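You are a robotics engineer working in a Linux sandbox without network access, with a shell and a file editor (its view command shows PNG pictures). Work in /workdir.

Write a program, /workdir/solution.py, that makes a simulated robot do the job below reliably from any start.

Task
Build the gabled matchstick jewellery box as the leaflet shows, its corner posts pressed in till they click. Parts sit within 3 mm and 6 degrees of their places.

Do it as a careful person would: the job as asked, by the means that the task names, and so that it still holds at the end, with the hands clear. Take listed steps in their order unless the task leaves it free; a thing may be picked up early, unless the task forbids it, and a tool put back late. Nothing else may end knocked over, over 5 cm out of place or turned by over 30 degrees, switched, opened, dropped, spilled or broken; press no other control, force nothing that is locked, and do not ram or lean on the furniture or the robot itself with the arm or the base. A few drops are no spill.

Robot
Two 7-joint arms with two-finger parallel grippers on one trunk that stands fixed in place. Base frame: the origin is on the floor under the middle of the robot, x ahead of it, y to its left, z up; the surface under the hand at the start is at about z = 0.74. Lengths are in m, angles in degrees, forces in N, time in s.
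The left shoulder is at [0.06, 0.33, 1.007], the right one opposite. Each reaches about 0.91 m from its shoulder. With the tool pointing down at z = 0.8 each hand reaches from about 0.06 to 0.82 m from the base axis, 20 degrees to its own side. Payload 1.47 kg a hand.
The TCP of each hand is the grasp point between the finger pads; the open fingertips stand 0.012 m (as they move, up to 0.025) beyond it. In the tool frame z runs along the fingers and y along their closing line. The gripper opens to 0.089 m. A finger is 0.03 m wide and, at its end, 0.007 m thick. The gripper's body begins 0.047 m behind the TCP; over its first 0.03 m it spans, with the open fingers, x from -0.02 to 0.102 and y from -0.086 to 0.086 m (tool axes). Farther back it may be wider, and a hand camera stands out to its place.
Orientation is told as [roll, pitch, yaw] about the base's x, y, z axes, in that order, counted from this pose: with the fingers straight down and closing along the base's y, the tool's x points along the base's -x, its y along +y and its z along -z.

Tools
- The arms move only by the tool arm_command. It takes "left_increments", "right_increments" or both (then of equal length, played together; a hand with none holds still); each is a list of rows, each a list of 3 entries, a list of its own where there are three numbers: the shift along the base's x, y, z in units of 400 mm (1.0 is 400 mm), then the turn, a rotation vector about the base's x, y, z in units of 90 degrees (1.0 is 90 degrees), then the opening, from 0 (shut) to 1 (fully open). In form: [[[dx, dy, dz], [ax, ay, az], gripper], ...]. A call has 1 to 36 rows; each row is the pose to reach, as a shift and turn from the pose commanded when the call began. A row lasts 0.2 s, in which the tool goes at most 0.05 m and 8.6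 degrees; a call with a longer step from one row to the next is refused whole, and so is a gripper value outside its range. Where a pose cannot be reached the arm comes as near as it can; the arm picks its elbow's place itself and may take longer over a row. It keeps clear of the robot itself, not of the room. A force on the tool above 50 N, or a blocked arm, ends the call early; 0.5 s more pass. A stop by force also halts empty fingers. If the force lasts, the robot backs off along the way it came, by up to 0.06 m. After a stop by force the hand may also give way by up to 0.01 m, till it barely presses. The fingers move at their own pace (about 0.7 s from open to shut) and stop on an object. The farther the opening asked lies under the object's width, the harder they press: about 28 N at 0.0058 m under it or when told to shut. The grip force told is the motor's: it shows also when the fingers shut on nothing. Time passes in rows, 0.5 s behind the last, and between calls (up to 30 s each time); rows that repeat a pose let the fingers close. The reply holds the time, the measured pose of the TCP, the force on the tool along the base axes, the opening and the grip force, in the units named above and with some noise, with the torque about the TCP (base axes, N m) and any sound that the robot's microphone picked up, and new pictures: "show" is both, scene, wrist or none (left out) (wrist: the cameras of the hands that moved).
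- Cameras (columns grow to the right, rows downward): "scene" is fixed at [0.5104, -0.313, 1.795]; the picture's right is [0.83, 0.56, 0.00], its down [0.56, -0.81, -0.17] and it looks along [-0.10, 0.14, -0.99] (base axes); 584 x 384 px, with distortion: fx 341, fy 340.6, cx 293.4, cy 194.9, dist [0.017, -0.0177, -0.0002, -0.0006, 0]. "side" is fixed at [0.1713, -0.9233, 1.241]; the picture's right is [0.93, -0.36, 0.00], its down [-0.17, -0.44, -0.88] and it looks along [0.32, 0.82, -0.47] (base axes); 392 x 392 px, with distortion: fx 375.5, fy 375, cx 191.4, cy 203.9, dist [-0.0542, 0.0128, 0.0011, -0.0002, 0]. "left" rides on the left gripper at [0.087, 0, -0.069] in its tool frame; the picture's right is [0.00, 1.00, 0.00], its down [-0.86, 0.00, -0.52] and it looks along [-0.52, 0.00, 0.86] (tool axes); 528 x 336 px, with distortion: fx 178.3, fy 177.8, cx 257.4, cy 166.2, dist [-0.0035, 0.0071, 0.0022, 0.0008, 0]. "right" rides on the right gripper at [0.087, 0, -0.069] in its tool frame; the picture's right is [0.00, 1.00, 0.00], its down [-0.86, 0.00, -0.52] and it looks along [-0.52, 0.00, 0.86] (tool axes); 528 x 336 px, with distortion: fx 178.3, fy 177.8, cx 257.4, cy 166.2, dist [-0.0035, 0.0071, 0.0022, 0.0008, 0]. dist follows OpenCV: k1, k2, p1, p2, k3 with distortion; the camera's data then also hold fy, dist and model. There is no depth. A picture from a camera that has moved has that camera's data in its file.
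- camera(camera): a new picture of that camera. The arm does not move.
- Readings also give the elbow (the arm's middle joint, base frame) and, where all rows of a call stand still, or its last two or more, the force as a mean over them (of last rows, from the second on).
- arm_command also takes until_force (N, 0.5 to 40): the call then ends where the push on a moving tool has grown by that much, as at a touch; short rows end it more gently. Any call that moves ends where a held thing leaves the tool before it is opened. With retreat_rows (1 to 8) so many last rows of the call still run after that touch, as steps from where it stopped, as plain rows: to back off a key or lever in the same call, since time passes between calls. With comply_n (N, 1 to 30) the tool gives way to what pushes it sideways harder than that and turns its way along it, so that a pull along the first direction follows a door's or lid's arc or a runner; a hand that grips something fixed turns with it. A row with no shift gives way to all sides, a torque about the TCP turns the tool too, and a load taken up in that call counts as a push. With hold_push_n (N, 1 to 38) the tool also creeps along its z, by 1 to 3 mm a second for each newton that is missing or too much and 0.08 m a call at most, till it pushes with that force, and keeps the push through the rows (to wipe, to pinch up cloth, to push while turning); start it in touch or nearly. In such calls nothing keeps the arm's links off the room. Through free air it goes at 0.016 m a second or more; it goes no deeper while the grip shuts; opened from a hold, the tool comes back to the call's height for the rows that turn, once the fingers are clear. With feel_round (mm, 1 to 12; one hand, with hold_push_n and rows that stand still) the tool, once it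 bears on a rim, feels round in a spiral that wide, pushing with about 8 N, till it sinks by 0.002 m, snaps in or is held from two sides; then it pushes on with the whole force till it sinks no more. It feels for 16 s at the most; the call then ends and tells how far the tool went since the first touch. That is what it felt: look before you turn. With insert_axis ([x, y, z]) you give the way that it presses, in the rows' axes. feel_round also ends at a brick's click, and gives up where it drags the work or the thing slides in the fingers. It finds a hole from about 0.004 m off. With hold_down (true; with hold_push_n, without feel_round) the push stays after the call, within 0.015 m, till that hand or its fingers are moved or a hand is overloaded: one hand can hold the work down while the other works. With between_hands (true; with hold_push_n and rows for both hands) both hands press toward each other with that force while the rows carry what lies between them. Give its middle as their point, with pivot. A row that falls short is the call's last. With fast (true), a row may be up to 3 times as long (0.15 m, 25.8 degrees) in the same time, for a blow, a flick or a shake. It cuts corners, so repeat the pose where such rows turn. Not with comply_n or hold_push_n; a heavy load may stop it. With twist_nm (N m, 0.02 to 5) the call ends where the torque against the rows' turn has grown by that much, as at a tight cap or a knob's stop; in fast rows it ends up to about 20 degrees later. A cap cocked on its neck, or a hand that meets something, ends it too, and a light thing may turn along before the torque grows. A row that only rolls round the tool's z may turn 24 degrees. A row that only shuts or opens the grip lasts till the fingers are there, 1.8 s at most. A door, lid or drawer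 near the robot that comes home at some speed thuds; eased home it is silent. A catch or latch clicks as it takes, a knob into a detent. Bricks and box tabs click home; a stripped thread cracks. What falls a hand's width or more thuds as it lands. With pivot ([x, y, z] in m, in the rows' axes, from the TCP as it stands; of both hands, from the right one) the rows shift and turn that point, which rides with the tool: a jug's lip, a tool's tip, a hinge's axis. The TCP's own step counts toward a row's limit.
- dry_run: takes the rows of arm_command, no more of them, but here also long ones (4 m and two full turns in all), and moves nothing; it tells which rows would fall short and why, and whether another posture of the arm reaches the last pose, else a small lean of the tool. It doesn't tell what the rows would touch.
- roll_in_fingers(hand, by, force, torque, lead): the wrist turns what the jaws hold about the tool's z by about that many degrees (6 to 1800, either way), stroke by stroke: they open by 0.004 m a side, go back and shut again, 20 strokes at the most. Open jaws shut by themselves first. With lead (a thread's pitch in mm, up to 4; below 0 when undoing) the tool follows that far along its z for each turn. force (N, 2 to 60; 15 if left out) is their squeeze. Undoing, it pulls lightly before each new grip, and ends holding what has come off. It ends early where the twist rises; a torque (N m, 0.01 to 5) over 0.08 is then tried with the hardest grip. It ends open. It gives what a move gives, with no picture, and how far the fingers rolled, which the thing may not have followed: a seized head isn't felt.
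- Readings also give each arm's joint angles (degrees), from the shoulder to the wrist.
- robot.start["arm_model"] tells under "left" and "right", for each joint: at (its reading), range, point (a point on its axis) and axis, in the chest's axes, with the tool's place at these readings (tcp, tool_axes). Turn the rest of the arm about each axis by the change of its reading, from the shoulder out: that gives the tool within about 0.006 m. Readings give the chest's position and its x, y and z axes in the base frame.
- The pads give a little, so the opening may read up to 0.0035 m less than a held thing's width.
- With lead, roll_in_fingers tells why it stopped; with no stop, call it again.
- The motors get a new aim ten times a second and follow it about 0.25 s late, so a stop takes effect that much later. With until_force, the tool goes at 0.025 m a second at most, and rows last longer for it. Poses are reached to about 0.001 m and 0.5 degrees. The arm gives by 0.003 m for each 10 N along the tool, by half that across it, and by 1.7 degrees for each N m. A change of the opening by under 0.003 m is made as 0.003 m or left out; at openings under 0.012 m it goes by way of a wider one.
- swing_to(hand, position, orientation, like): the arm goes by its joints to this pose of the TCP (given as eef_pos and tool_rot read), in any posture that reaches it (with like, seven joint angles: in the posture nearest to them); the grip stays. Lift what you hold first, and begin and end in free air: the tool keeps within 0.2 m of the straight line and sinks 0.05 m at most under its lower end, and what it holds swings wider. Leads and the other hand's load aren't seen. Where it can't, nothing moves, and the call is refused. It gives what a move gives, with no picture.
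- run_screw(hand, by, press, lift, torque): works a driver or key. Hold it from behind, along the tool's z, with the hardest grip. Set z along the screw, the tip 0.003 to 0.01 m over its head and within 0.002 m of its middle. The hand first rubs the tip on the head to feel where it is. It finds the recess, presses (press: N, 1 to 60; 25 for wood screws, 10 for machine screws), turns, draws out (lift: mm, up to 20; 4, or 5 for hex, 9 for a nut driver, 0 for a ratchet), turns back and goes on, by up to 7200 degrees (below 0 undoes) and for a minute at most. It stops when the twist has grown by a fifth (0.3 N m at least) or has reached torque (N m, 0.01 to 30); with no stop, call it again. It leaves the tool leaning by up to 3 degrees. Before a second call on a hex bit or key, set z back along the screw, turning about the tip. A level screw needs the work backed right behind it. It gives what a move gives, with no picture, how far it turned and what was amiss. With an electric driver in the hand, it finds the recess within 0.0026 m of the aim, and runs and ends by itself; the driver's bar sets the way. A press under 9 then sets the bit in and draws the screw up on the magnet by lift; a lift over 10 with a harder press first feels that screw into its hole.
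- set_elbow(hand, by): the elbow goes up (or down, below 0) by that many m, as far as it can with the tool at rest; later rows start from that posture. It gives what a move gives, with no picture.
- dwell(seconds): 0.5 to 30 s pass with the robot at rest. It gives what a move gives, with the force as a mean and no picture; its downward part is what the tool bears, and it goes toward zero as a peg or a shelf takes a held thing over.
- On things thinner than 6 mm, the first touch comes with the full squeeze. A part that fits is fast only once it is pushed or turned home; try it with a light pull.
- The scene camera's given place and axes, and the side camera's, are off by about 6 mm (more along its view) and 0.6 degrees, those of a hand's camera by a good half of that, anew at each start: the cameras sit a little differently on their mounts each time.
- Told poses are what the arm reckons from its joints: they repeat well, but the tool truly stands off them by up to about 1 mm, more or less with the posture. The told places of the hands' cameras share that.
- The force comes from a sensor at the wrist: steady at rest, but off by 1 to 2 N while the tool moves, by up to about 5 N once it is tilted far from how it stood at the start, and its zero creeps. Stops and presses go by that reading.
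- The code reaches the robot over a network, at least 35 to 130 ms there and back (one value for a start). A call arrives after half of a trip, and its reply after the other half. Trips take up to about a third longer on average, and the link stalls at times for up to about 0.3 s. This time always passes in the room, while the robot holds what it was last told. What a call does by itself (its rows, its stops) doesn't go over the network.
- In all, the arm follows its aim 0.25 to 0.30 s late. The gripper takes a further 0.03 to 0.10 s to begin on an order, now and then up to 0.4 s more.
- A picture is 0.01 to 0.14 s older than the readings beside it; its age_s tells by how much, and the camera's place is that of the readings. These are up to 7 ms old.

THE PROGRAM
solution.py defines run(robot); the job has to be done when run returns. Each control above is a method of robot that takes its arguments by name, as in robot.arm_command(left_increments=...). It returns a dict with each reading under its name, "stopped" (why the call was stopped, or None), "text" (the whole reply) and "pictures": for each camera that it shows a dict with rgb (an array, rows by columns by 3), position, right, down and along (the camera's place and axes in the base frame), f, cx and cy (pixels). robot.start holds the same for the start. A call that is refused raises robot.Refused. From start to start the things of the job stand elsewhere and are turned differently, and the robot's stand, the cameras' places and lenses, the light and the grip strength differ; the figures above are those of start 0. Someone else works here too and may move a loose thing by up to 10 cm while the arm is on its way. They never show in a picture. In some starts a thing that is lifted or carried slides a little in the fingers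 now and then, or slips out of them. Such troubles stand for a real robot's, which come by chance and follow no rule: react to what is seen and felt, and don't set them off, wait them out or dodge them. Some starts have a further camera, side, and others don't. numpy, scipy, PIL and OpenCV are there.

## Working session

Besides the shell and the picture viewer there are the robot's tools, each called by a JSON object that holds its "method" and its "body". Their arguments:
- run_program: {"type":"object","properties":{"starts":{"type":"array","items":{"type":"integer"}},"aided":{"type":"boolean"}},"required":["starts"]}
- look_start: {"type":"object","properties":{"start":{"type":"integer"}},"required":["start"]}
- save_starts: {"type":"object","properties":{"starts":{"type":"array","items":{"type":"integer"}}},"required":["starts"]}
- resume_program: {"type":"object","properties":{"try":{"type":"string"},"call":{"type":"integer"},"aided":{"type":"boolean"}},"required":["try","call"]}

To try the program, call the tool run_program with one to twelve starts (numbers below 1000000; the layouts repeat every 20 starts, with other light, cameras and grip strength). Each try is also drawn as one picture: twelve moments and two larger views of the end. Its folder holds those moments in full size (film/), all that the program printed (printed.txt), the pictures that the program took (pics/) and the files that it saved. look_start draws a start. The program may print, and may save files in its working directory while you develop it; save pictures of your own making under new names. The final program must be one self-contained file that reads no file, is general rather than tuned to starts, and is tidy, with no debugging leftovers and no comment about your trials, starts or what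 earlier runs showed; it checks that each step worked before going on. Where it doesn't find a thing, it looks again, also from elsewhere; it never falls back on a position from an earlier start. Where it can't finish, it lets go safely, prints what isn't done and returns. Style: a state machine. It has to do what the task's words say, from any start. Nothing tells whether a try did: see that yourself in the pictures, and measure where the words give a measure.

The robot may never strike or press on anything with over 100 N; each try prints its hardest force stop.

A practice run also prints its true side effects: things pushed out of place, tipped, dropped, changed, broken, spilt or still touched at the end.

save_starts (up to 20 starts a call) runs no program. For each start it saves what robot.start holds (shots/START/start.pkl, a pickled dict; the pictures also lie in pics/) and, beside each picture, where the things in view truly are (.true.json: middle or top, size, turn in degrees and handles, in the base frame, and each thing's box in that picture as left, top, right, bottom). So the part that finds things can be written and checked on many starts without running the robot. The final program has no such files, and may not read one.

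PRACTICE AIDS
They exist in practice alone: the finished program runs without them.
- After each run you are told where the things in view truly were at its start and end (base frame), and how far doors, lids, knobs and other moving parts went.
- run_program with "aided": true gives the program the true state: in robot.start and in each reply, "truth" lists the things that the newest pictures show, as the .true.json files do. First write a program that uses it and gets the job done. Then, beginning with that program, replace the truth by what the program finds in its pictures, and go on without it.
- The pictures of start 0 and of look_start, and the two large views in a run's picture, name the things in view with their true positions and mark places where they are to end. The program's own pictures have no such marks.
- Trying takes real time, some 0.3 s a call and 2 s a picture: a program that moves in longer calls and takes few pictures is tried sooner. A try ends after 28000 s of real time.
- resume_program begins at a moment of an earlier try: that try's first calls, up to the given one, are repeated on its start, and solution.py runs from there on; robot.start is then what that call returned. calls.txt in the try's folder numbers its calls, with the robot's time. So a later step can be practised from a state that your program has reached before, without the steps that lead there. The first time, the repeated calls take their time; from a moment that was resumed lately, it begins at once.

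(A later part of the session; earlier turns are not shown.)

```bash
cd /workdir && ls && ls src dev runs && wc -l src/* dev/*
```

```text
dev
pics
runs
shots
solution.py
src
start0
v
dev:
15_shape_new.py
calib5.py
cam.py
core.py
dimfit.py
dims.json
dims1.json
exp1.py
exp2.py
exp3.py
exp4.py
exp5.py
exp6.py
exp7.py
exp8.py
kin.py
lib0.py
models.py
mont.py
poses5.pkl
t1.py
util.py
v5.py

runs:
002_start19
003_start0
004_start0
005_start0
006_start0
007_start0
008_start0
009_start0
010_start0
011_start0

src:
00_head.py
10_geometry.py
15_shape.py
20_parts.py
30_vision.py
35_finding.py
40_arm.py
    7 src/00_head.py
  145 src/10_geometry.py
   50 src/15_shape.py
  131 src/20_parts.py
  228 src/30_vision.py
  184 src/35_finding.py
  132 src/40_arm.py
   50 dev/15_shape_new.py
   30 dev/calib5.py
   23 dev/cam.py
   52 dev/core.py
   49 dev/dimfit.py
    0 dev/dims.json
    0 dev/dims1.json
   29 dev/exp1.py
   11 dev/exp2.py
   47 dev/exp3.py
   46 dev/exp4.py
   34 dev/exp5.py
   46 dev/exp6.py
   19 dev/exp7.py
   14 dev/exp8.py
   29 dev/kin.py
   47 dev/lib0.py
   58 dev/models.py
   14 dev/mont.py
    9 dev/poses5.pkl
   14 dev/t1.py
   13 dev/util.py
    9 dev/v5.py
 1520 total
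```

```bash
cd /workdir && cat src/00_head.py src/10_geometry.py src/15_shape.py src/20_parts.py
```

```text
import itertools

import cv2
import numpy as np
from scipy import ndimage
from scipy.spatial import ConvexHull
from scipy.spatial.transform import Rotation
# --------------------------------------------------------------------------
# Poses and solids. Lengths are in mm, angles in degrees, poses are 4 x 4.
# --------------------------------------------------------------------------

EX, EY, EZ = np.eye(3)


def unit(v):
    return v / (np.linalg.norm(v, axis=-1, keepdims=True) + 1e-12)


def turn(vector):
    """Rotation matrix of a rotation vector in degrees."""
    return cv2.Rodrigues(np.radians(np.asarray(vector, float)))[0]


def turn_of(rotation):
    """Rotation vector in degrees of a rotation matrix."""
    return Rotation.from_matrix(rotation).as_rotvec(degrees=True)


def pose(position=(0, 0, 0), rotation=np.eye(3)):
    result = np.eye(4)
    result[:3, :3] = rotation
    result[:3, 3] = position
    return result


def placed(x=0.0, y=0.0, z=0.0, yaw=0.0):
    return pose((x, y, z), turn(EZ * yaw))


def inverse(frame):
    return pose(-frame[:3, :3].T @ frame[:3, 3], frame[:3, :3].T)


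def carry(frame, points):
    return np.asarray(points, float) @ frame[:3, :3].T + frame[:3, 3]


def carry_all(frames, points):
    """The same points carried by each of many poses."""
    return points @ frames[:, :3, :3].transpose(0, 2, 1) + frames[:, None, :3, 3]


def raised(frame, height):
    return placed(z=height) @ frame


def twist(step):
    """Pose of a small step: three shifts and a rotation vector."""
    return pose(step[:3], turn(step[3:]))


def step_of(frame):
    return np.r_[frame[:3, 3], turn_of(frame[:3, :3])]


def gap(one, other):
    """Distance and angle between two poses."""
    step = step_of(inverse(one) @ other)
    return np.linalg.norm(step[:3]), np.linalg.norm(step[3:])


class Solid:
    """Convex solid between two polygons with the same number of corners."""

    def __init__(self, first, second, paint):
        first, second = np.array(first, float), np.array(second, float)
        count = len(first)
        self.paint = paint
        self.corners = np.vstack([first, second])
        self.middle = self.corners.mean(0)
        self.radius = np.linalg.norm(self.corners - self.middle, axis=1).max()
        ring = np.arange(count)
        after = np.roll(ring, -1)
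        self.faces = [ring, ring + count] + [np.array([a, b, b + count, a + count]) for a, b in zip(ring, after)]
        self.edges = np.vstack([np.c_[ring, after], np.c_[ring, after] + count, np.c_[ring, ring + count]])
        self.edge_faces = np.vstack([np.c_[ring * 0, ring + 2], np.c_[ring * 0 + 1, ring + 2],
                                     np.c_[np.roll(ring, 1) + 2, ring + 2]])
        normals = []
        for face in self.faces:
            loop = self.corners[face]
            normal = unit(np.cross(loop, np.roll(loop, -1, 0)).sum(0))
            normals.append(normal * np.sign(normal @ (loop.mean(0) - self.middle)))
        self.normals = np.array(normals)
        self.offsets = np.array([n @ self.corners[f[0]] for n, f in zip(self.normals, self.faces)])

    def moved(self, frame):
        corners = carry(frame, self.corners)
        return Solid(*np.split(corners, 2), self.paint)

    def holds(self, points, margin=0.0):
        return (points @ self.normals.T - self.offsets).max(-1) <= margin

    def skin(self, spacing):
        """Points spread over the surface."""
        def between(one, other):
            count = int(np.ceil(np.linalg.norm(other - one, axis=-1).max() / spacing))
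            return np.linspace(one, other, count + 1)

        first, second = np.split(self.corners, 2)
        rims = np.vstack([between(np.array([first[k - 1], second[k - 1]]), np.array([first[k], second[k]]))[1:]
                          for k in range(len(first))])
        sheets = [between(rims[:, 0], rims[:, 1])] + [between(rim, rim * 0 + rim.mean(0))[1:, ::2]
                                                      for rim in (rims[:, 0], rims[:, 1])]
        return np.vstack([sheet.reshape(-1, 3) for sheet in sheets])

    def tops(self, frame, xs, ys):
        """Heights of the solid over a grid, once it is carried by the frame; -inf beside it."""
        normals = self.normals @ frame[:3, :3].T
        offsets = self.offsets + normals @ frame[:3, 3]
        upward = np.where(np.abs(normals[:, 2]) < 1e-4, 1e-4, normals[:, 2])
        levels = np.array([(d - n[0] * xs[:, None] - n[1] * ys) / u for n, d, u in zip(normals, offsets, upward)])
        top = levels[upward > 0].min(0)
        return np.where(top >= levels[upward < 0].max(0), top, -np.inf)


def prism(outline, axis, span, paint):
    """Outline in the two other axes, drawn out along one axis."""
    return Solid(*[np.insert(np.array(outline, float), axis, end, 1) for end in span], paint)


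def box(xs, ys, zs, paint):
    """Box from three spans; a single number is a span about zero."""
    xs, ys, zs = [(-s, s) if np.isscalar(s) else s for s in (xs, ys, zs)]
    return prism([(xs[0], ys[0]), (xs[1], ys[0]), (xs[1], ys[1]), (xs[0], ys[1])], 2, zs, paint)


def cone(radii, zs, paint, at=(0, 0), sides=16):
    angles = np.arange(sides) * 2 * np.pi / sides
    rings = [np.c_[at[0] + r * np.cos(angles), at[1] + r * np.sin(angles), np.full(sides, z)]
             for r, z in zip(radii, zs)]
    return Solid(*rings, paint)


def repeated(solids, *yaws):
    """The solids, and copies of them turned about z."""
    return solids + [s.moved(placed(yaw=yaw)) for yaw in yaws for s in solids]


def mirrored(solids, axis):
    flip = np.eye(4)
    flip[axis, axis] = -1
    return solids + [s.moved(flip) for s in solids]


class Shape:
    """A rigid thing made of convex solids, and of lines printed on it."""

    def __init__(self, solids, lines=(), spacing=4.0):
        self.solids = solids
        self.spacing = spacing
        self.corners = np.vstack([s.corners for s in solids])
        self.starts = np.cumsum([0] + [len(s.corners) for s in solids[:-1]])
        lines = np.array(lines, float).reshape(-1, 2, 3)
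        self.edge_ends = np.vstack([s.corners[s.edges] for s in solids] + [lines])
        self.edge_normals = np.vstack([s.normals[s.edge_faces] for s in solids] + [np.tile(EZ, (len(lines), 2, 1))])
        self.edge_offsets = np.einsum("efk,ek->ef", self.edge_normals, self.edge_ends[:, 0])
        self.edge_line = np.arange(len(self.edge_ends)) >= len(self.edge_ends) - len(lines)
        self.edge_smooth = (np.prod(self.edge_normals, 1).sum(1) > 0.8) & ~self.edge_line
        self.low, self.high = self.corners.min(0), self.corners.max(0)
        self.middle = (self.low + self.high) / 2

    def holds(self, points, margin=0.0):
        """Which points lie in the thing or within the margin of it."""
        result = np.all((points > self.low - margin) & (points < self.high + margin), -1)
        result[result] = np.any([s.holds(points[result], margin) for s in self.solids], 0)
        return result


class Body:
    """A shape at a pose."""

    def __init__(self, shape, frame):
        self.shape, self.pose = shape, frame

    @property
    def middle(self):
        return carry(self.pose, self.shape.middle)

    @property
    def corners(self):
        return carry(self.pose, self.shape.corners)


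# Paints, with their colours on faces that look up and on upright faces.
NOTHING, HAND, TABLE, GREEN, WOOD, BEECH, RED, BLUE, VELVET, WALNUT, DARK = range(11)
LIT = np.array([(90, 90, 90), (20, 20, 20), (215, 212, 208), (42, 100, 72), (225, 190, 135), (205, 150, 100),
                (160, 40, 30), (28, 55, 140), (125, 35, 45), (120, 78, 58), (45, 30, 15)], float)
SHADED = np.array([(90, 90, 90), (20, 20, 20), (150, 148, 145), (20, 55, 38), (125, 92, 50), (115, 70, 35),
                   (100, 22, 18), (15, 28, 85), (70, 15, 22), (48, 26, 14), (45, 30, 15)], float)
GRID_LINE = np.array([30, 45, 40], np.float32)




# --------------------------------------------------------------------------
# The kit. Each part is drawn as it sits in the box, with y along the box.
# --------------------------------------------------------------------------

class Kind(Shape):
    """A sort of part.

    likes:   rotation vectors that, about its middle, leave it the same
    rests:   rotation vectors that lay it as it can lie, the usual way first
    pinches: where the fingers can take it: closing axis, the solid they press on, a point to aim at
    stroke:  how far it goes straight down into its seat
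    """

    def __init__(self, name, solids, likes=(), rests=(), pinches=(), stroke=0.0, rack=None):
        super().__init__(solids, spacing=3.0)
        self.name, self.pinches, self.stroke, self.rack = name, pinches, stroke, rack
        self.likes = np.array([pose(self.middle - turn(v) @ self.middle, turn(v)) for v in [(0, 0, 0), *likes]])
        self.rests = [turn(v) for v in [(0, 0, 0), *rests]]


class Part(Body):
    def __init__(self, kind, frame):
        super().__init__(kind, frame)
        self.kind = kind


def rack(length, slot, width, height):
    return Shape(repeated([box(length + 5, (slot, width), (0, height), BEECH),
                           box((length + 0.7, length + 5), slot, (0, height), BEECH)], 180))


def base_kind():
    body = (-16, 0)
    ends = [box(58.7, (85.2, 96.1), body, WOOD), box(37.3, (74.8, 85.2), body, WOOD),
            box(25.5, (64.6, 74.8), body, WOOD), box(25.5, (22.4, 29.3), body, WOOD),
            box(60.3, (96.1, 97.7), (-3.5, -0.4), RED), box(60.3, (96.1, 97.7), (-16, -3.5), WOOD),
            box(58.7, (74.8, 85.2), (-16, -9.5), DARK), box(36.4, (98.3, 110.3), (-16, -7), BEECH)]
    sides = [box((25.5, 58.7), 74.8, body, WOOD), *mirrored([box((47.7, 58.7), (74.8, 85.2), body, WOOD)], 1),
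             box((58.7, 60.3), 96.1, (-3.5, -0.4), RED), box((58.7, 60.3), 96.1, (-16, -3.5), WOOD),
             box((60.7, 72.6), 58.8, (-16, -7), BEECH)]
    return Kind("base", repeated(ends + sides, 180) + [box(25.5, 64.6, (-16, -9.5), WOOD)], likes=[EZ * 180])


def post_kind():
    corner = (3.25, 8.9)
    solids = repeated([box(corner, corner, (0, 72), WOOD), box(corner, corner, (72, 74.6), RED)], 90, 180, 270)
    solids += [box(5, 5, (0, 74.4), WALNUT), box(4.85, 4.85, (-7.8, 0), BEECH),
               Solid(*[[(s, s, z), (-s, s, z), (-s, -s, z), (s, -s, z)] for s, z in ((4.85, -7.8), (3.7, -9))], BEECH)]
    return Kind("post", solids, likes=[EZ * 90, EZ * 180, EZ * 270], rests=[EX * 90],
                pinches=[(0, box(9, 9, (0, 72), WOOD), (0, 0, 52))], stroke=9)


def wall_kind(name, length):
    solids = [box(length, 2.5, zs, paint) for zs, paint in (((0, 2.9), RED), ((2.9, 71.7), WOOD), ((71.7, 74.6), RED))]
    return Kind(name, solids, likes=[EZ * 180, EX * 180, EY * 180], rests=[EX * 90],
                pinches=[(1, box(length, 2.5, (3, 72), WOOD), (0, 0, 58))], stroke=75,
                rack=rack(length, 3.2, 9.3, 11.7))


def dish_kind():
    solids = [box(22.7, 14.7, (0, 1), WOOD), box(22.7, 14.7, (1, 8.2), BLUE)]
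    for zs, paint in (((0, 20.6), WOOD), ((20.6, 23.5), BLUE)):
        solids += repeated([box((22.7, 24.9), 16.9, zs, paint), box(22.7, (14.7, 16.9), zs, paint)], 180)
    body = box(25, 17, (0, 21), WOOD)
    return Kind("dish", solids, likes=[EZ * 180], rests=[EX * 90, EY * 90, EX * 180],
                pinches=[(0, body, (0, 0, 16)), (1, body, (0, 0, 16))], stroke=9.5)


def cushion_kind():
    body = box(25, 22, (0, 19.8), WALNUT)
    return Kind("cushion", [body, box(22.5, 19.5, (19.8, 22.4), VELVET)], likes=[EZ * 180],
                rests=[EX * 90, EY * 90, EX * 180], pinches=[(0, body, (0, 0, 16)), (1, body, (0, 0, 16))], stroke=9.5)


def lid_kind():
    handle = box(7, 27.5, (5, 32.7), BEECH)
    halves = [box((64, 65.7), 98.3, (0, 10), WOOD), box((65.7, 67.9), 98.3, (0, 8), WOOD),
              box((65.7, 67.9), 98.3, (8, 10.9), RED),
              box(30, (64.8, 68.7), (5, 12.5), BEECH), box(30, (79.1, 83), (5, 12.5), BEECH)]
    return Kind("lid", [box(64, 98.3, (0, 5), WOOD), box(39.2, 70.2, (-4, 0), WOOD), handle] + repeated(halves, 180),
                likes=[EZ * 180], pinches=[(0, handle, (0, 0, 20))], stroke=4)


def gable_kind():
    fan = (1.9, 4.6)
    backing = [(-56.2, 0), (56.2, 0), (56.2, 2.8), (0, 42.3), (-56.2, 2.8)]
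    solids = [prism([(-63.4, 0), (63.4, 0), (63.4, 6.5), (0, 50.8), (-63.4, 6.5)], 1, fan, WOOD),
              prism(backing, 1, (-4.6, 1.9), WOOD),
              *mirrored([prism([(63.4, 6.5), (63.4, 9), (0, 53.3), (0, 50.8)], 1, fan, RED)], 0)]
    return Kind("gable", solids, rests=[EX * 90, EX * -90],
                pinches=[(1, prism(backing, 1, (-4.7, 4.7), WOOD), (0, 0, 28))], stroke=7.5,
                rack=rack(63.4, 5.2, 11.3, 8.9))


def roof_kind():
    dormer = prism([(18.6, 4.9), (6.7, 21.5), (-19.5, 4.9)], 1, (-11.9, 11.9), WOOD)
    solids = [box(32.8, 74.3, (0, 4.9), WOOD), dormer, box((4.2, 7.7), 11.9, (20, 22.2), RED),
              *mirrored([box((32.8, 36.1), 74.3, (0, 4.9), RED)], 0)]
    return Kind("roof panel", solids, pinches=[(1, dormer, (3, 0, 12))], stroke=9)


def ridge_kind():
    def wing(inner, outer, paint):
        outline = [(inner, 0), (outer, 0), (outer, 3.4), (inner, 3.4)]
        return prism([(x, 9.55 - 0.7 * x + rise) for x, rise in outline], 1, (-73.6, 73.6), paint)

    fin = box(3.5, 73.6, (8.8, 24.7), WOOD)
    halves = [wing(1.5, 9.8, WOOD), wing(9.8, 11.8, RED), cone((2.5, 2.5), (24.7, 34.7), BEECH, (0, 58))]
    return Kind("ridge", [fin] + repeated(halves, 180), likes=[EZ * 180], rests=[EY * 107],
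                pinches=[(0, fin, (0, 0, 19))], stroke=6)


def finial_kind():
    outline = [(7.9, 0), (7.9, 10.6), (5.7, 14.3), (6.1, 16.9), (1, 23)]
    solids = [cone(*zip(*pair), RED) for pair in zip(outline, outline[1:])]
    return Kind("finial", solids, likes=[EZ * yaw for yaw in range(15, 360, 15)], rests=[EX * 90],
                pinches=[(1, box(2, 7.8, (1, 10.6), RED), (0, 0, 7))], stroke=10)


BASE, POST, DISH, CUSHION, LID = base_kind(), post_kind(), dish_kind(), cushion_kind(), lid_kind()
LONG_WALL, END_WALL = wall_kind("long wall", 74.4), wall_kind("end wall", 36.9)
GABLE, ROOF, RIDGE, FINIAL = gable_kind(), roof_kind(), ridge_kind(), finial_kind()

BOARD = Shape([box(160, 410, (-1, 0), GREEN), box(160, 410, (-11, -1), WOOD)],
              [[(x, -400, 0), (x, 400, 0)] for x in range(-150, 151, 20)]
              + [[(-150, y, 0), (150, y, 0)] for y in range(-400, 401, 20)], 8.0)
TABLE_TOP = Shape([box((-200, 600), 620, (-40, -11), TABLE)])
LEAFLET_SPACE = Shape([prism([(190, 0), (190, 20), (330, 260), (480, 260), (480, 0)], 1, (-400, 400), NOTHING)])
BOARD_HEIGHT = 751.0
```

```bash
cd /workdir && cat src/30_vision.py src/35_finding.py
```

```text
# --------------------------------------------------------------------------
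# Pictures: drawing the models, matching their edges, fitting poses.
# --------------------------------------------------------------------------

CONTRAST = np.array([[1.0, -1.0, 0.0], [0.3, 0.3, -0.6], [0.15, 0.15, 0.15]], np.float32)
PROFILE = np.arange(-11, 12) * 0.5
WINDOW = slice(4, 18)


class View:
    """A picture with its camera. Pixel places are those of an ideal pinhole, from the axis."""

    def __init__(self, picture, mount=np.eye(4)):
        axes = np.column_stack([picture[k] for k in ("right", "down", "along")])
        self.told = pose(np.array(picture["position"]) * 1000, Rotation.from_matrix(axes).as_matrix())
        self.pose = self.told @ mount
        self.rgb = np.asarray(picture["rgb"], np.float32)
        self.f = float(picture["f"])
        self.scale = np.array([self.f, picture.get("fy", self.f)])
        self.centre = np.array([picture["cx"], picture["cy"]], float)
        self.dist = np.array(picture.get("dist", np.zeros(5)), float)
        self.hand = None

    @property
    def eye(self):
        return self.pose[:3, 3]

    def project(self, points):
        local = (points - self.eye) @ self.pose[:3, :3]
        depth = local[..., 2]
        return self.f * local[..., :2] / np.maximum(depth, 1.0)[..., None], depth

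    def rays(self, places):
        return np.concatenate([places / self.f, np.ones_like(places[..., :1])], -1) @ self.pose[:3, :3].T

    def pixels(self, places):
        x, y = places[..., 0] / self.f, places[..., 1] / self.f
        k1, k2, p1, p2, k3 = self.dist
        r2 = np.minimum(x * x + y * y, 4.0)
        radial = 1 + r2 * (k1 + r2 * (k2 + r2 * k3))
        bent = np.stack([x * radial + 2 * p1 * x * y + p2 * (r2 + 2 * x * x),
                         y * radial + p1 * (r2 + 2 * y * y) + 2 * p2 * x * y], -1)
        return bent * self.scale + self.centre

    def inside(self, places, margin=0.0):
        pixels = self.pixels(places)
        return np.all((pixels > margin) & (pixels < np.array(self.rgb.shape[1::-1]) - 1 - margin), -1)

    def colours(self, places):
        """Colours at a two-dimensional array of places."""
        return cv2.remap(self.rgb, self.pixels(places).astype(np.float32), None, cv2.INTER_CUBIC,
                         borderMode=cv2.BORDER_REPLICATE)


def draw(view, places, bodies):
    """What the models put at these places: colour, depth, index of the body and paint."""
    flat = places.reshape(-1, 2)
    rays = view.rays(flat)
    depth = np.full(len(flat), np.inf)
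    owner = np.full(len(flat), -1)
    paint = np.full(len(flat), NOTHING)
    upward = np.zeros(len(flat))
    order = np.argsort(flat[:, 0])
    columns = flat[order, 0]
    for index, body in enumerate(bodies):
        rotation = body.pose[:3, :3]
        eye = (view.eye - body.pose[:3, 3]) @ rotation
        shape = body.shape
        spots, depths = view.project(carry(body.pose, shape.corners))
        lows, highs = np.minimum.reduceat(spots, shape.starts), np.maximum.reduceat(spots, shape.starts)
        cut = np.minimum.reduceat(depths, shape.starts) < 1
        lows[cut], highs[cut] = -np.inf, np.inf
        begins, ends = np.searchsorted(columns, lows[:, 0]), np.searchsorted(columns, highs[:, 0])
        for k in np.flatnonzero((ends > begins) & (np.maximum.reduceat(depths, shape.starts) > 1)):
            chosen = order[begins[k]:ends[k]]
            rows = flat[chosen, 1]
            chosen = chosen[(rows >= lows[k, 1]) & (rows <= highs[k, 1])]
            if not len(chosen):
                continue
            solid = shape.solids[k]
            normals = solid.normals @ rotation.T
            slope = normals @ rays[chosen].T
            meet = (solid.offsets - solid.normals @ eye)[:, None] / np.where(slope == 0, 1e-12, slope)
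            entries = np.where(slope < 0, meet, -np.inf)
            entry = entries.max(0)
            hit = (entry < np.where(slope < 0, np.inf, meet).min(0)) & (entry > 0) & (entry < depth[chosen])
            chosen = chosen[hit]
            depth[chosen], owner[chosen], paint[chosen] = entry[hit], index, solid.paint
            upward[chosen] = normals[entries[:, hit].argmax(0), 2]
    light = np.clip(upward, 0, 1)[:, None]
    colour = (light * LIT[paint] + (1 - light) * SHADED[paint]).astype(np.float32)
    size = places.shape[:-1]
    return colour.reshape(size + (3,)), depth.reshape(size), owner.reshape(size), paint.reshape(size)


def edge_samples(view, body, spacing):
    """Points along the edges of a body that face the camera, about evenly spread in the picture."""
    shape = body.shape
    eye = carry(inverse(body.pose), view.eye)
    facing = shape.edge_normals @ eye > shape.edge_offsets
    usable = np.where(shape.edge_smooth, facing[:, 0] != facing[:, 1], facing.any(1))
    ends = carry(body.pose, shape.edge_ends)
    middles = carry(body.pose, shape.edge_ends.mean(1))
    lengths = np.linalg.norm(ends[:, 1] - ends[:, 0], axis=1)
    pitch = spacing * np.maximum(np.linalg.norm(middles - view.eye, axis=1), 60) / view.f
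    counts = np.maximum(np.round(lengths / pitch), 1).astype(int) * usable
    edge = np.repeat(np.arange(len(counts)), counts)
    share = (np.arange(len(edge)) - np.repeat(np.cumsum(counts) - counts, counts) + 0.5) / counts[edge]
    along = ends[edge, 1] - ends[edge, 0]
    points = ends[edge, 0] + share[:, None] * along
    places, depth = view.project(points)
    tangent = view.project(points + unit(along) * 0.1)[0] - places
    keep = (depth > 15) & view.inside(places, 6) & (np.linalg.norm(tangent, axis=1) * depth / view.f > 0.025)
    return edge[keep], share[keep], points[keep], places[keep], depth[keep], unit(tangent[keep])


def match_edges(view, body, bodies, reach, spacing):
    """Finds the body's edges in the picture, up to `reach` pixels from where they are expected."""
    edge, share, points, places, depth, tangent = edge_samples(view, body, spacing)
    keep = draw(view, places, bodies)[1] > depth - 0.7
    edge, share, points, places, tangent = [a[keep] for a in (edge, share, points, places, tangent)]
    if not len(edge):
        return None
    normal = tangent[:, ::-1] * (1, -1)
    colour, _, owner, paint = draw(view, places[:, None] + (PROFILE[:, None] + 0.25) * normal[:, None], bodies)
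    line = body.shape.edge_line[edge]
    colour[line, 10:12] += GRID_LINE
    expected = cv2.GaussianBlur(colour, (9, 1), 2.0, borderType=cv2.BORDER_REPLICATE) @ CONTRAST.T
    expected = np.diff(expected, axis=1)[:, WINDOW] * np.hanning(16)[1:-1, None] ** 0.5
    strength = np.linalg.norm(expected, axis=(1, 2))
    own_step = np.linalg.norm((colour[:, 11] - colour[:, 10]) @ CONTRAST.T, axis=1)
    keep = np.where(line, (paint == GREEN).all(1), own_step > 14) & ~np.isin(paint[:, WINDOW], (HAND, NOTHING)).any(1)
    keep &= (owner[:, 10:12] == bodies.index(body)).any(1)
    edge, share, points, places, tangent, normal, expected, strength, line = [
        a[keep] for a in (edge, share, points, places, tangent, normal, expected, strength, line)]
    if not len(edge):
        return None
    half = int(reach * 2)
    across = (np.arange(-7 - half, 8 + half)[:, None] * 0.5 + 0.25) * normal[:, None]
    seen = np.mean([view.colours(places[:, None] + across + t * tangent[:, None]) for t in (-1.3, 0, 1.3)], 0)
    slopes = np.lib.stride_tricks.sliding_window_view(np.diff(seen @ CONTRAST.T, axis=1), 14, axis=1)
    response = np.einsum("nsck,nkc->ns", slopes, expected) / strength[:, None]
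    energy = np.sqrt(np.einsum("nsck,k->ns", slopes ** 2, np.hanning(16)[1:-1]))
    likeness = response / np.hypot(energy, np.where(line, 0.5, 0.15 * strength + 1.0)[:, None])
    peak = (response[:, 1:-1] >= response[:, :-2]) & (response[:, 1:-1] > response[:, 2:])
    nearness = 1 - 0.15 * (np.arange(1 - half, half) / half) ** 2
    merit = np.where(peak, likeness[:, 1:-1] * nearness, -1)
    rows, best = np.arange(len(edge)), merit.argmax(1) + 1
    before, top, after = [response[rows, best + k] for k in (-1, 0, 1)]
    shift = (best - half + 0.5 * (before - after) / np.minimum(before - 2 * top + after, -1e-6)) * 0.5
    weight = np.clip((merit.max(1) - 0.5) / 0.35, 0, 1)
    shift[weight == 0] = 0
    return dict(view=view, body=body, edge=edge, share=share, points=carry(inverse(body.pose), points),
                normal=normal, target=np.sum(places * normal, 1) + shift, weight=weight)


def misfit(match):
    """Distances in pixels between the model's edges and those found, and their slopes by a world shift."""
    view = match["view"]
    points = carry(match["body"].pose, match["points"])
    places, depth = view.project(points)
    along = np.sum(places * match["normal"], 1)
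    slope = np.c_[view.f * match["normal"], -along] / depth[:, None] @ view.pose[:3, :3].T
    return along - match["target"], slope, points


class Unknown:
    """A rigid move of some bodies or views, in the axes of a frame, with its expected spread."""

    def __init__(self, movers, spread, frame=None):
        self.movers = movers
        self.frames = [m.pose.copy() if frame is None else frame.copy() for m in movers]
        self.homes = [m.pose.copy() for m in movers]
        self.spread = np.array(spread, float)
        self.step = np.zeros(6)
        self.error = self.spread.copy()

    def slopes(self, match, slope, points):
        result = np.zeros((len(points), 6))
        for mover, frame in zip(self.movers, self.frames):
            if mover is match["body"] or mover is match["view"]:
                moment = np.cross(points - carry(frame, self.step[:3]), slope) * np.pi / 180
                result += np.c_[slope @ frame[:3, :3], moment @ frame[:3, :3]] * (1 if mover is match["body"] else -1)
        return result

    def advance(self, change):
        before = twist(self.step)
        self.step = np.r_[self.step[:3] + change[:3], turn_of(turn(change[3:]) @ before[:3, :3])]
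        for mover, frame in zip(self.movers, self.frames):
            mover.pose = frame @ twist(self.step) @ inverse(before) @ inverse(frame) @ mover.pose


def adjust(matches, unknowns, scale):
    """Moves the unknowns till the matched edges fit; `scale` is the misfit in pixels that counts as stray."""
    for tolerance in scale * np.array([2.0, 1.4, 1.0, 1.0]):
        spread = np.concatenate([u.spread for u in unknowns])
        normal = np.diag(spread ** -2.0)
        pull = np.concatenate([u.step for u in unknowns]) / spread ** 2
        for match in matches:
            residual, slope, points = misfit(match)
            jacobian = np.hstack([u.slopes(match, slope, points) for u in unknowns])
            crowd = np.bincount(match["edge"])[match["edge"]]
            weight = match["weight"] / (1 + (residual / tolerance) ** 2) ** 2 / (0.4 ** 2 + crowd * 0.12 ** 2)
            normal += jacobian.T @ (jacobian * weight[:, None])
            pull += jacobian.T @ (residual * weight)
        covariance = np.linalg.inv(normal)
        for unknown, change, error in zip(unknowns, np.split(-covariance @ pull, len(unknowns)),
                                          np.split(np.sqrt(np.diag(covariance)), len(unknowns))):
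            unknown.advance(change)
            unknown.error = error


def fit(views, targets, bodies, unknowns, reaches=(5, 3, 2)):
    """Fits the unknowns to the edges of the targets; returns the matches of the last round."""
    matches = []
    for reach in reaches:
        matches = [match_edges(view, body, bodies + view.hands, reach, body.shape.spacing)
                   for view in views for body in targets]
        matches = [m for m in matches if m is not None]
        adjust(matches, unknowns, 0.3 * reach)
    return matches


def support(matches, body):
    """The share and the number of the body's edge samples that lie on edges in the pictures."""
    good = [(m["weight"] > 0.3) & (np.abs(misfit(m)[0]) < 0.9) for m in matches if m["body"] is body]
    good = np.concatenate(good) if good else np.zeros(0, bool)
    return good.sum() / max(len(good), 1), int(good.sum())


# --------------------------------------------------------------------------
# Finding parts: several pictures vote on what fills each small cube of space.
# --------------------------------------------------------------------------

WOODEN, REDDISH, BLUISH, BARE = range(4)
TINT_OF = {RED: REDDISH, VELVET: REDDISH, BLUE: BLUISH}


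def tints(rgb):
    """How much each pixel looks like wood, red, blue, or the bare mat or table."""
    def ramp(value, low, high):
        return np.clip((value - low) / (high - low), 0, 1)

    r, g, b = np.moveaxis(rgb, -1, 0)
    warm = ramp((r - b) / (r + b + 10), 0.1, 0.18) * ramp(r - g, -6, 4)
    red = warm * ramp((r - 2 * g + b) / (r + 20), 0.08, 0.35)
    blue = ramp((b - np.maximum(r, g)) / (b + 15), 0.1, 0.3)
    return np.stack([warm - red, red, blue, (1 - np.maximum(warm, blue)) * ramp(g, 18, 30)], -1)


class Volume:
    """A block of cubes; each has its mean tints over the views, and how bare it looks in the barest."""

    CELL = 2.0

    def __init__(self, views, low, high):
        self.low = np.array(low, float)
        self.size = np.ceil((high - self.low) / self.CELL).astype(int)
        sums = np.zeros((self.size[2], self.size[1], self.size[0], 4), np.float32)
        bare = np.zeros(sums.shape[:-1], np.float32)
        for view in views:
            corner = -view.centre
            places = np.stack(np.meshgrid(*[np.arange(n) for n in view.rgb.shape[1::-1]]), -1) + corner
            hands = cv2.dilate((draw(view, places[::4, ::4], view.hands)[2] >= 0).astype(np.uint8), np.ones((3, 3)))
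            clear = view.inside(places) & (np.kron(hands, np.ones((4, 4)))[:len(places), :places.shape[1]] == 0)
            tint = tints(view.colours(places)) * clear[..., None]
            weight = clear * np.maximum(-unit(view.rays(places))[..., 2] - 0.4, 0)
            votes = (np.dstack([tint[..., :BARE], np.ones_like(weight)]) * weight[..., None]).astype(np.float32)
            barest = cv2.erode((tint[..., BARE] * (weight > 0)).astype(np.float32), np.ones((3, 3)))
            lens = np.array([[view.f, 0, -corner[0]], [0, view.f, -corner[1]], [0, 0, 1]]) @ view.pose[:3, :3].T
            for k in range(self.size[2]):
                layer = lens @ np.column_stack([EX * self.CELL, EY * self.CELL,
                                                self.low + EZ * k * self.CELL - view.eye])
                warp = dict(M=layer, dsize=tuple(self.size[:2]), flags=cv2.INTER_LINEAR | cv2.WARP_INVERSE_MAP)
                sums[k] += cv2.warpPerspective(votes, **warp)
                np.maximum(bare[k], cv2.warpPerspective(barest, **warp), out=bare[k])
        sums /= np.maximum(sums[..., BARE:], 0.4)
        sums[..., BARE] = bare
        self.cubes = np.ascontiguousarray(np.moveaxis(sums, -1, 0))

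    def at(self, cubes, points):
        index = np.clip(((points - self.low) / self.CELL + 0.5).astype(np.int32), 0, self.size - 1)
        return cubes[index[..., 2], index[..., 1], index[..., 0]]

    def claim(self, body):
        """Takes the colours of a known body out of the vote."""
        first = np.clip((body.corners.min(0) - 8 - self.low) // self.CELL, 0, self.size).astype(int)
        last = np.clip((body.corners.max(0) + 10 - self.low) // self.CELL, 0, self.size).astype(int)
        index = np.mgrid[first[0]:last[0], first[1]:last[1], first[2]:last[2]].reshape(3, -1).T
        for rise in (-6, 0, 6):
            x, y, z = index[body.shape.holds(carry(inverse(body.pose), self.low + index * self.CELL + EZ * rise), 3)].T
            self.cubes[:BARE, z, y, x] = 0

    def agreement(self, probes, poses):
        """How well the cubes bear a part out at each of these poses, from 0 to 1."""
        marks, tint, wood, inner, outer = probes
        score = self.at(self.cubes[tint], carry_all(poses, marks)).mean(1) ** 0.7
        score *= 1 - self.at(self.cubes[BARE], carry_all(poses, inner)).mean(1)
        score *= 0.3 + 0.7 * self.at(self.cubes[BARE], carry_all(poses, outer)).mean(1)
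        if len(wood):
            score *= 0.4 + 0.6 * self.at(self.cubes[WOODEN], carry_all(poses, wood)).mean(1)
        return score

    def guesses(self, kind, rest, heights):
        """Likely poses of a part that lies about this way, with its lowest point within the heights."""
        probes = probes_of(kind, rest)
        marks, tint = probes[:2]
        anchor = marks[np.linalg.norm(marks - kind.middle, axis=1).argmin()]
        rise = (rest @ anchor)[2] - (kind.corners @ rest[2]).min()
        wide = ndimage.maximum_filter(self.cubes[tint], 3)
        spots = np.argwhere(wide[::2, ::2, ::2] > 0.3)[:, ::-1] * 2 * self.CELL + self.low
        spots = spots[(spots[:, 2] - rise > heights[0] - 2) & (spots[:, 2] - rise < heights[1] + 2)]
        if not len(spots):
            return []
        poses = []
        for yaw in range(0, 360, 3 if np.ptp(marks, axis=0).max() > 60 else 10):
            rotation = turn(EZ * yaw) @ rest
            votes = self.at(wide, spots[:, None] + (marks[::4] - anchor) @ rotation.T).mean(1)
            poses += [pose(spots[k] - rotation @ anchor, rotation) for k in np.argsort(-votes)[:150]]
        poses = np.array(poses)
        poses = poses[np.argsort(-self.agreement(probes, poses))]
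        results = []
        while len(poses) and len(results) < 10:
            results.append(self.improve(kind, probes, poses[0], heights))
            near = np.linalg.norm(carry_all(poses, kind.middle[None])[:, 0] - carry(poses[0], kind.middle), axis=1) < 8
            alike = np.einsum("nab,kab->nk", poses[:, :3, :3], (poses[0] @ kind.likes)[:, :3, :3]).max(1) > 2.7
            poses = poses[~(near & alike)]
        return results

    def improve(self, kind, probes, frame, heights):
        """Climbs from a guess by random steps; returns the score and the pose."""
        random = np.random.default_rng(0)
        swing = 60 / np.linalg.norm(kind.high - kind.middle)
        for size in np.repeat([3.0, 2.0, 1.2, 0.7], 4):
            steps = random.normal(size=(120, 6)) * size * [1, 1, 1, swing, swing, swing] * (random.random((120, 6)) < 0.6)
            steps[0] = 0
            poses = np.tile(np.eye(4), (len(steps), 1, 1))
            poses[:, :3, :3] = Rotation.from_rotvec(steps[:, 3:], degrees=True).as_matrix() @ frame[:3, :3]
            poses[:, :3, 3] = carry(frame, kind.middle) + steps[:, :3] - poses[:, :3, :3] @ kind.middle
            lowest = carry_all(poses, kind.corners)[..., 2].min(1)
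            scores = self.agreement(probes, poses) - 0.03 * np.abs(lowest - np.clip(lowest, *heights))
            frame = poses[scores.argmax()]
        return scores.max(), frame


def probes_of(kind, rest):
    """Points that tell a part: its red or blue marks with their tint, its wood, its inside and the air around it."""
    def some(points, count):
        return points[np.random.default_rng(0).permutation(len(points))[:count]]

    corners = kind.corners @ rest.T
    low, high = corners.min(0), corners.max(0)
    xs, ys = [np.arange(low[k] - 7, high[k] + 7, 0.7) for k in (0, 1)]
    tops = np.array([s.tops(pose(rotation=rest), xs, ys) for s in kind.solids])
    surface = np.dstack([*np.meshgrid(xs, ys, indexing="ij"), tops.max(0) - 0.7])
    covered = np.isfinite(surface[..., 2])
    tint = np.array([TINT_OF.get(s.paint, WOODEN) for s in kind.solids])[tops.argmax(0)]
    mark = max(REDDISH, tint[covered].max()) if (tint[covered] != WOODEN).any() else WOODEN
    cloud = np.random.default_rng(0).uniform(low - 8, high + 8, (6000, 3))
    cloud = cloud[cloud[:, 2] > low[2] + 2] @ rest
    hull = ConvexHull(kind.corners).equations
    outside = (cloud @ hull[:, :3].T + hull[:, 3]).max(1)
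    return (some(surface[covered & (tint == mark)], 80) @ rest, mark, some(surface[covered & (tint == WOODEN)], 50) @ rest,
            some(cloud[kind.holds(cloud)], 60), some(cloud[(outside > 4) & (outside < 8)], 80))


def confirm(views, part, scene, spread, reaches):
    """Fits a part to its edges in the views; returns the share of its edges that were found."""
    nearest = sorted(views, key=lambda view: np.linalg.norm(view.eye - part.middle))[:4]
    others = [body for body in scene if body is not part]
    matches = fit(nearest, [part], others + [part], [Unknown([part], spread, pose(part.middle))], reaches)
    share, count = support(matches, part)
    return share * min(count / 20, 1)


def find(kind, count, volume, views, scene, heights):
    """Up to `count` parts of a kind that are not yet in the scene."""
    found = []
    for rests in (kind.rests[:2], kind.rests[2:]):
        guesses = sorted((g for rest in rests for g in volume.guesses(kind, rest, heights)), key=lambda g: -g[0])
        tried = []
        for score, frame in guesses:
            part = Part(kind, frame)
            if score > max(0.06, 0.4 * guesses[0][0]) and not any(same(part, other) for _, other in tried):
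                share = confirm(views, part, scene, (3, 3, 3, 6, 6, 6), (4, 3, 2, 1.5))
                tried.append((share * score ** 0.3 * (share > 0.5), part))
                TRACE(kind, score, share, part)
        for merit, part in sorted(tried, key=lambda t: -t[0]):
            if merit > 0 and len(found) < count and not any(overlap(part, other) for other in scene + found):
                found.append(part)
                volume.claim(part)
        if len(found) == count:
            break
    return found


def astray(part, frame):
    """Distance and angle between a part and a pose, whichever of its like sides it shows."""
    poses = part.pose @ part.kind.likes
    nearest = poses[np.einsum("kab,ab->k", poses[:, :3, :3], frame[:3, :3]).argmax()]
    return np.linalg.norm(part.middle - carry(frame, part.kind.middle)), gap(nearest, frame)[1]


def same(part, other):
    distance, angle = astray(part, other.pose)
    return distance < 3 and angle < 10


def overlap(part, other):
    """Whether a good share of the part would lie inside the other body."""
    points = carry(inverse(other.pose) @ part.pose, np.vstack([s.skin(6) for s in part.shape.solids]))
    return isinstance(other, Part) and other.shape.holds(points, 1.5).mean() > 0.25
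```

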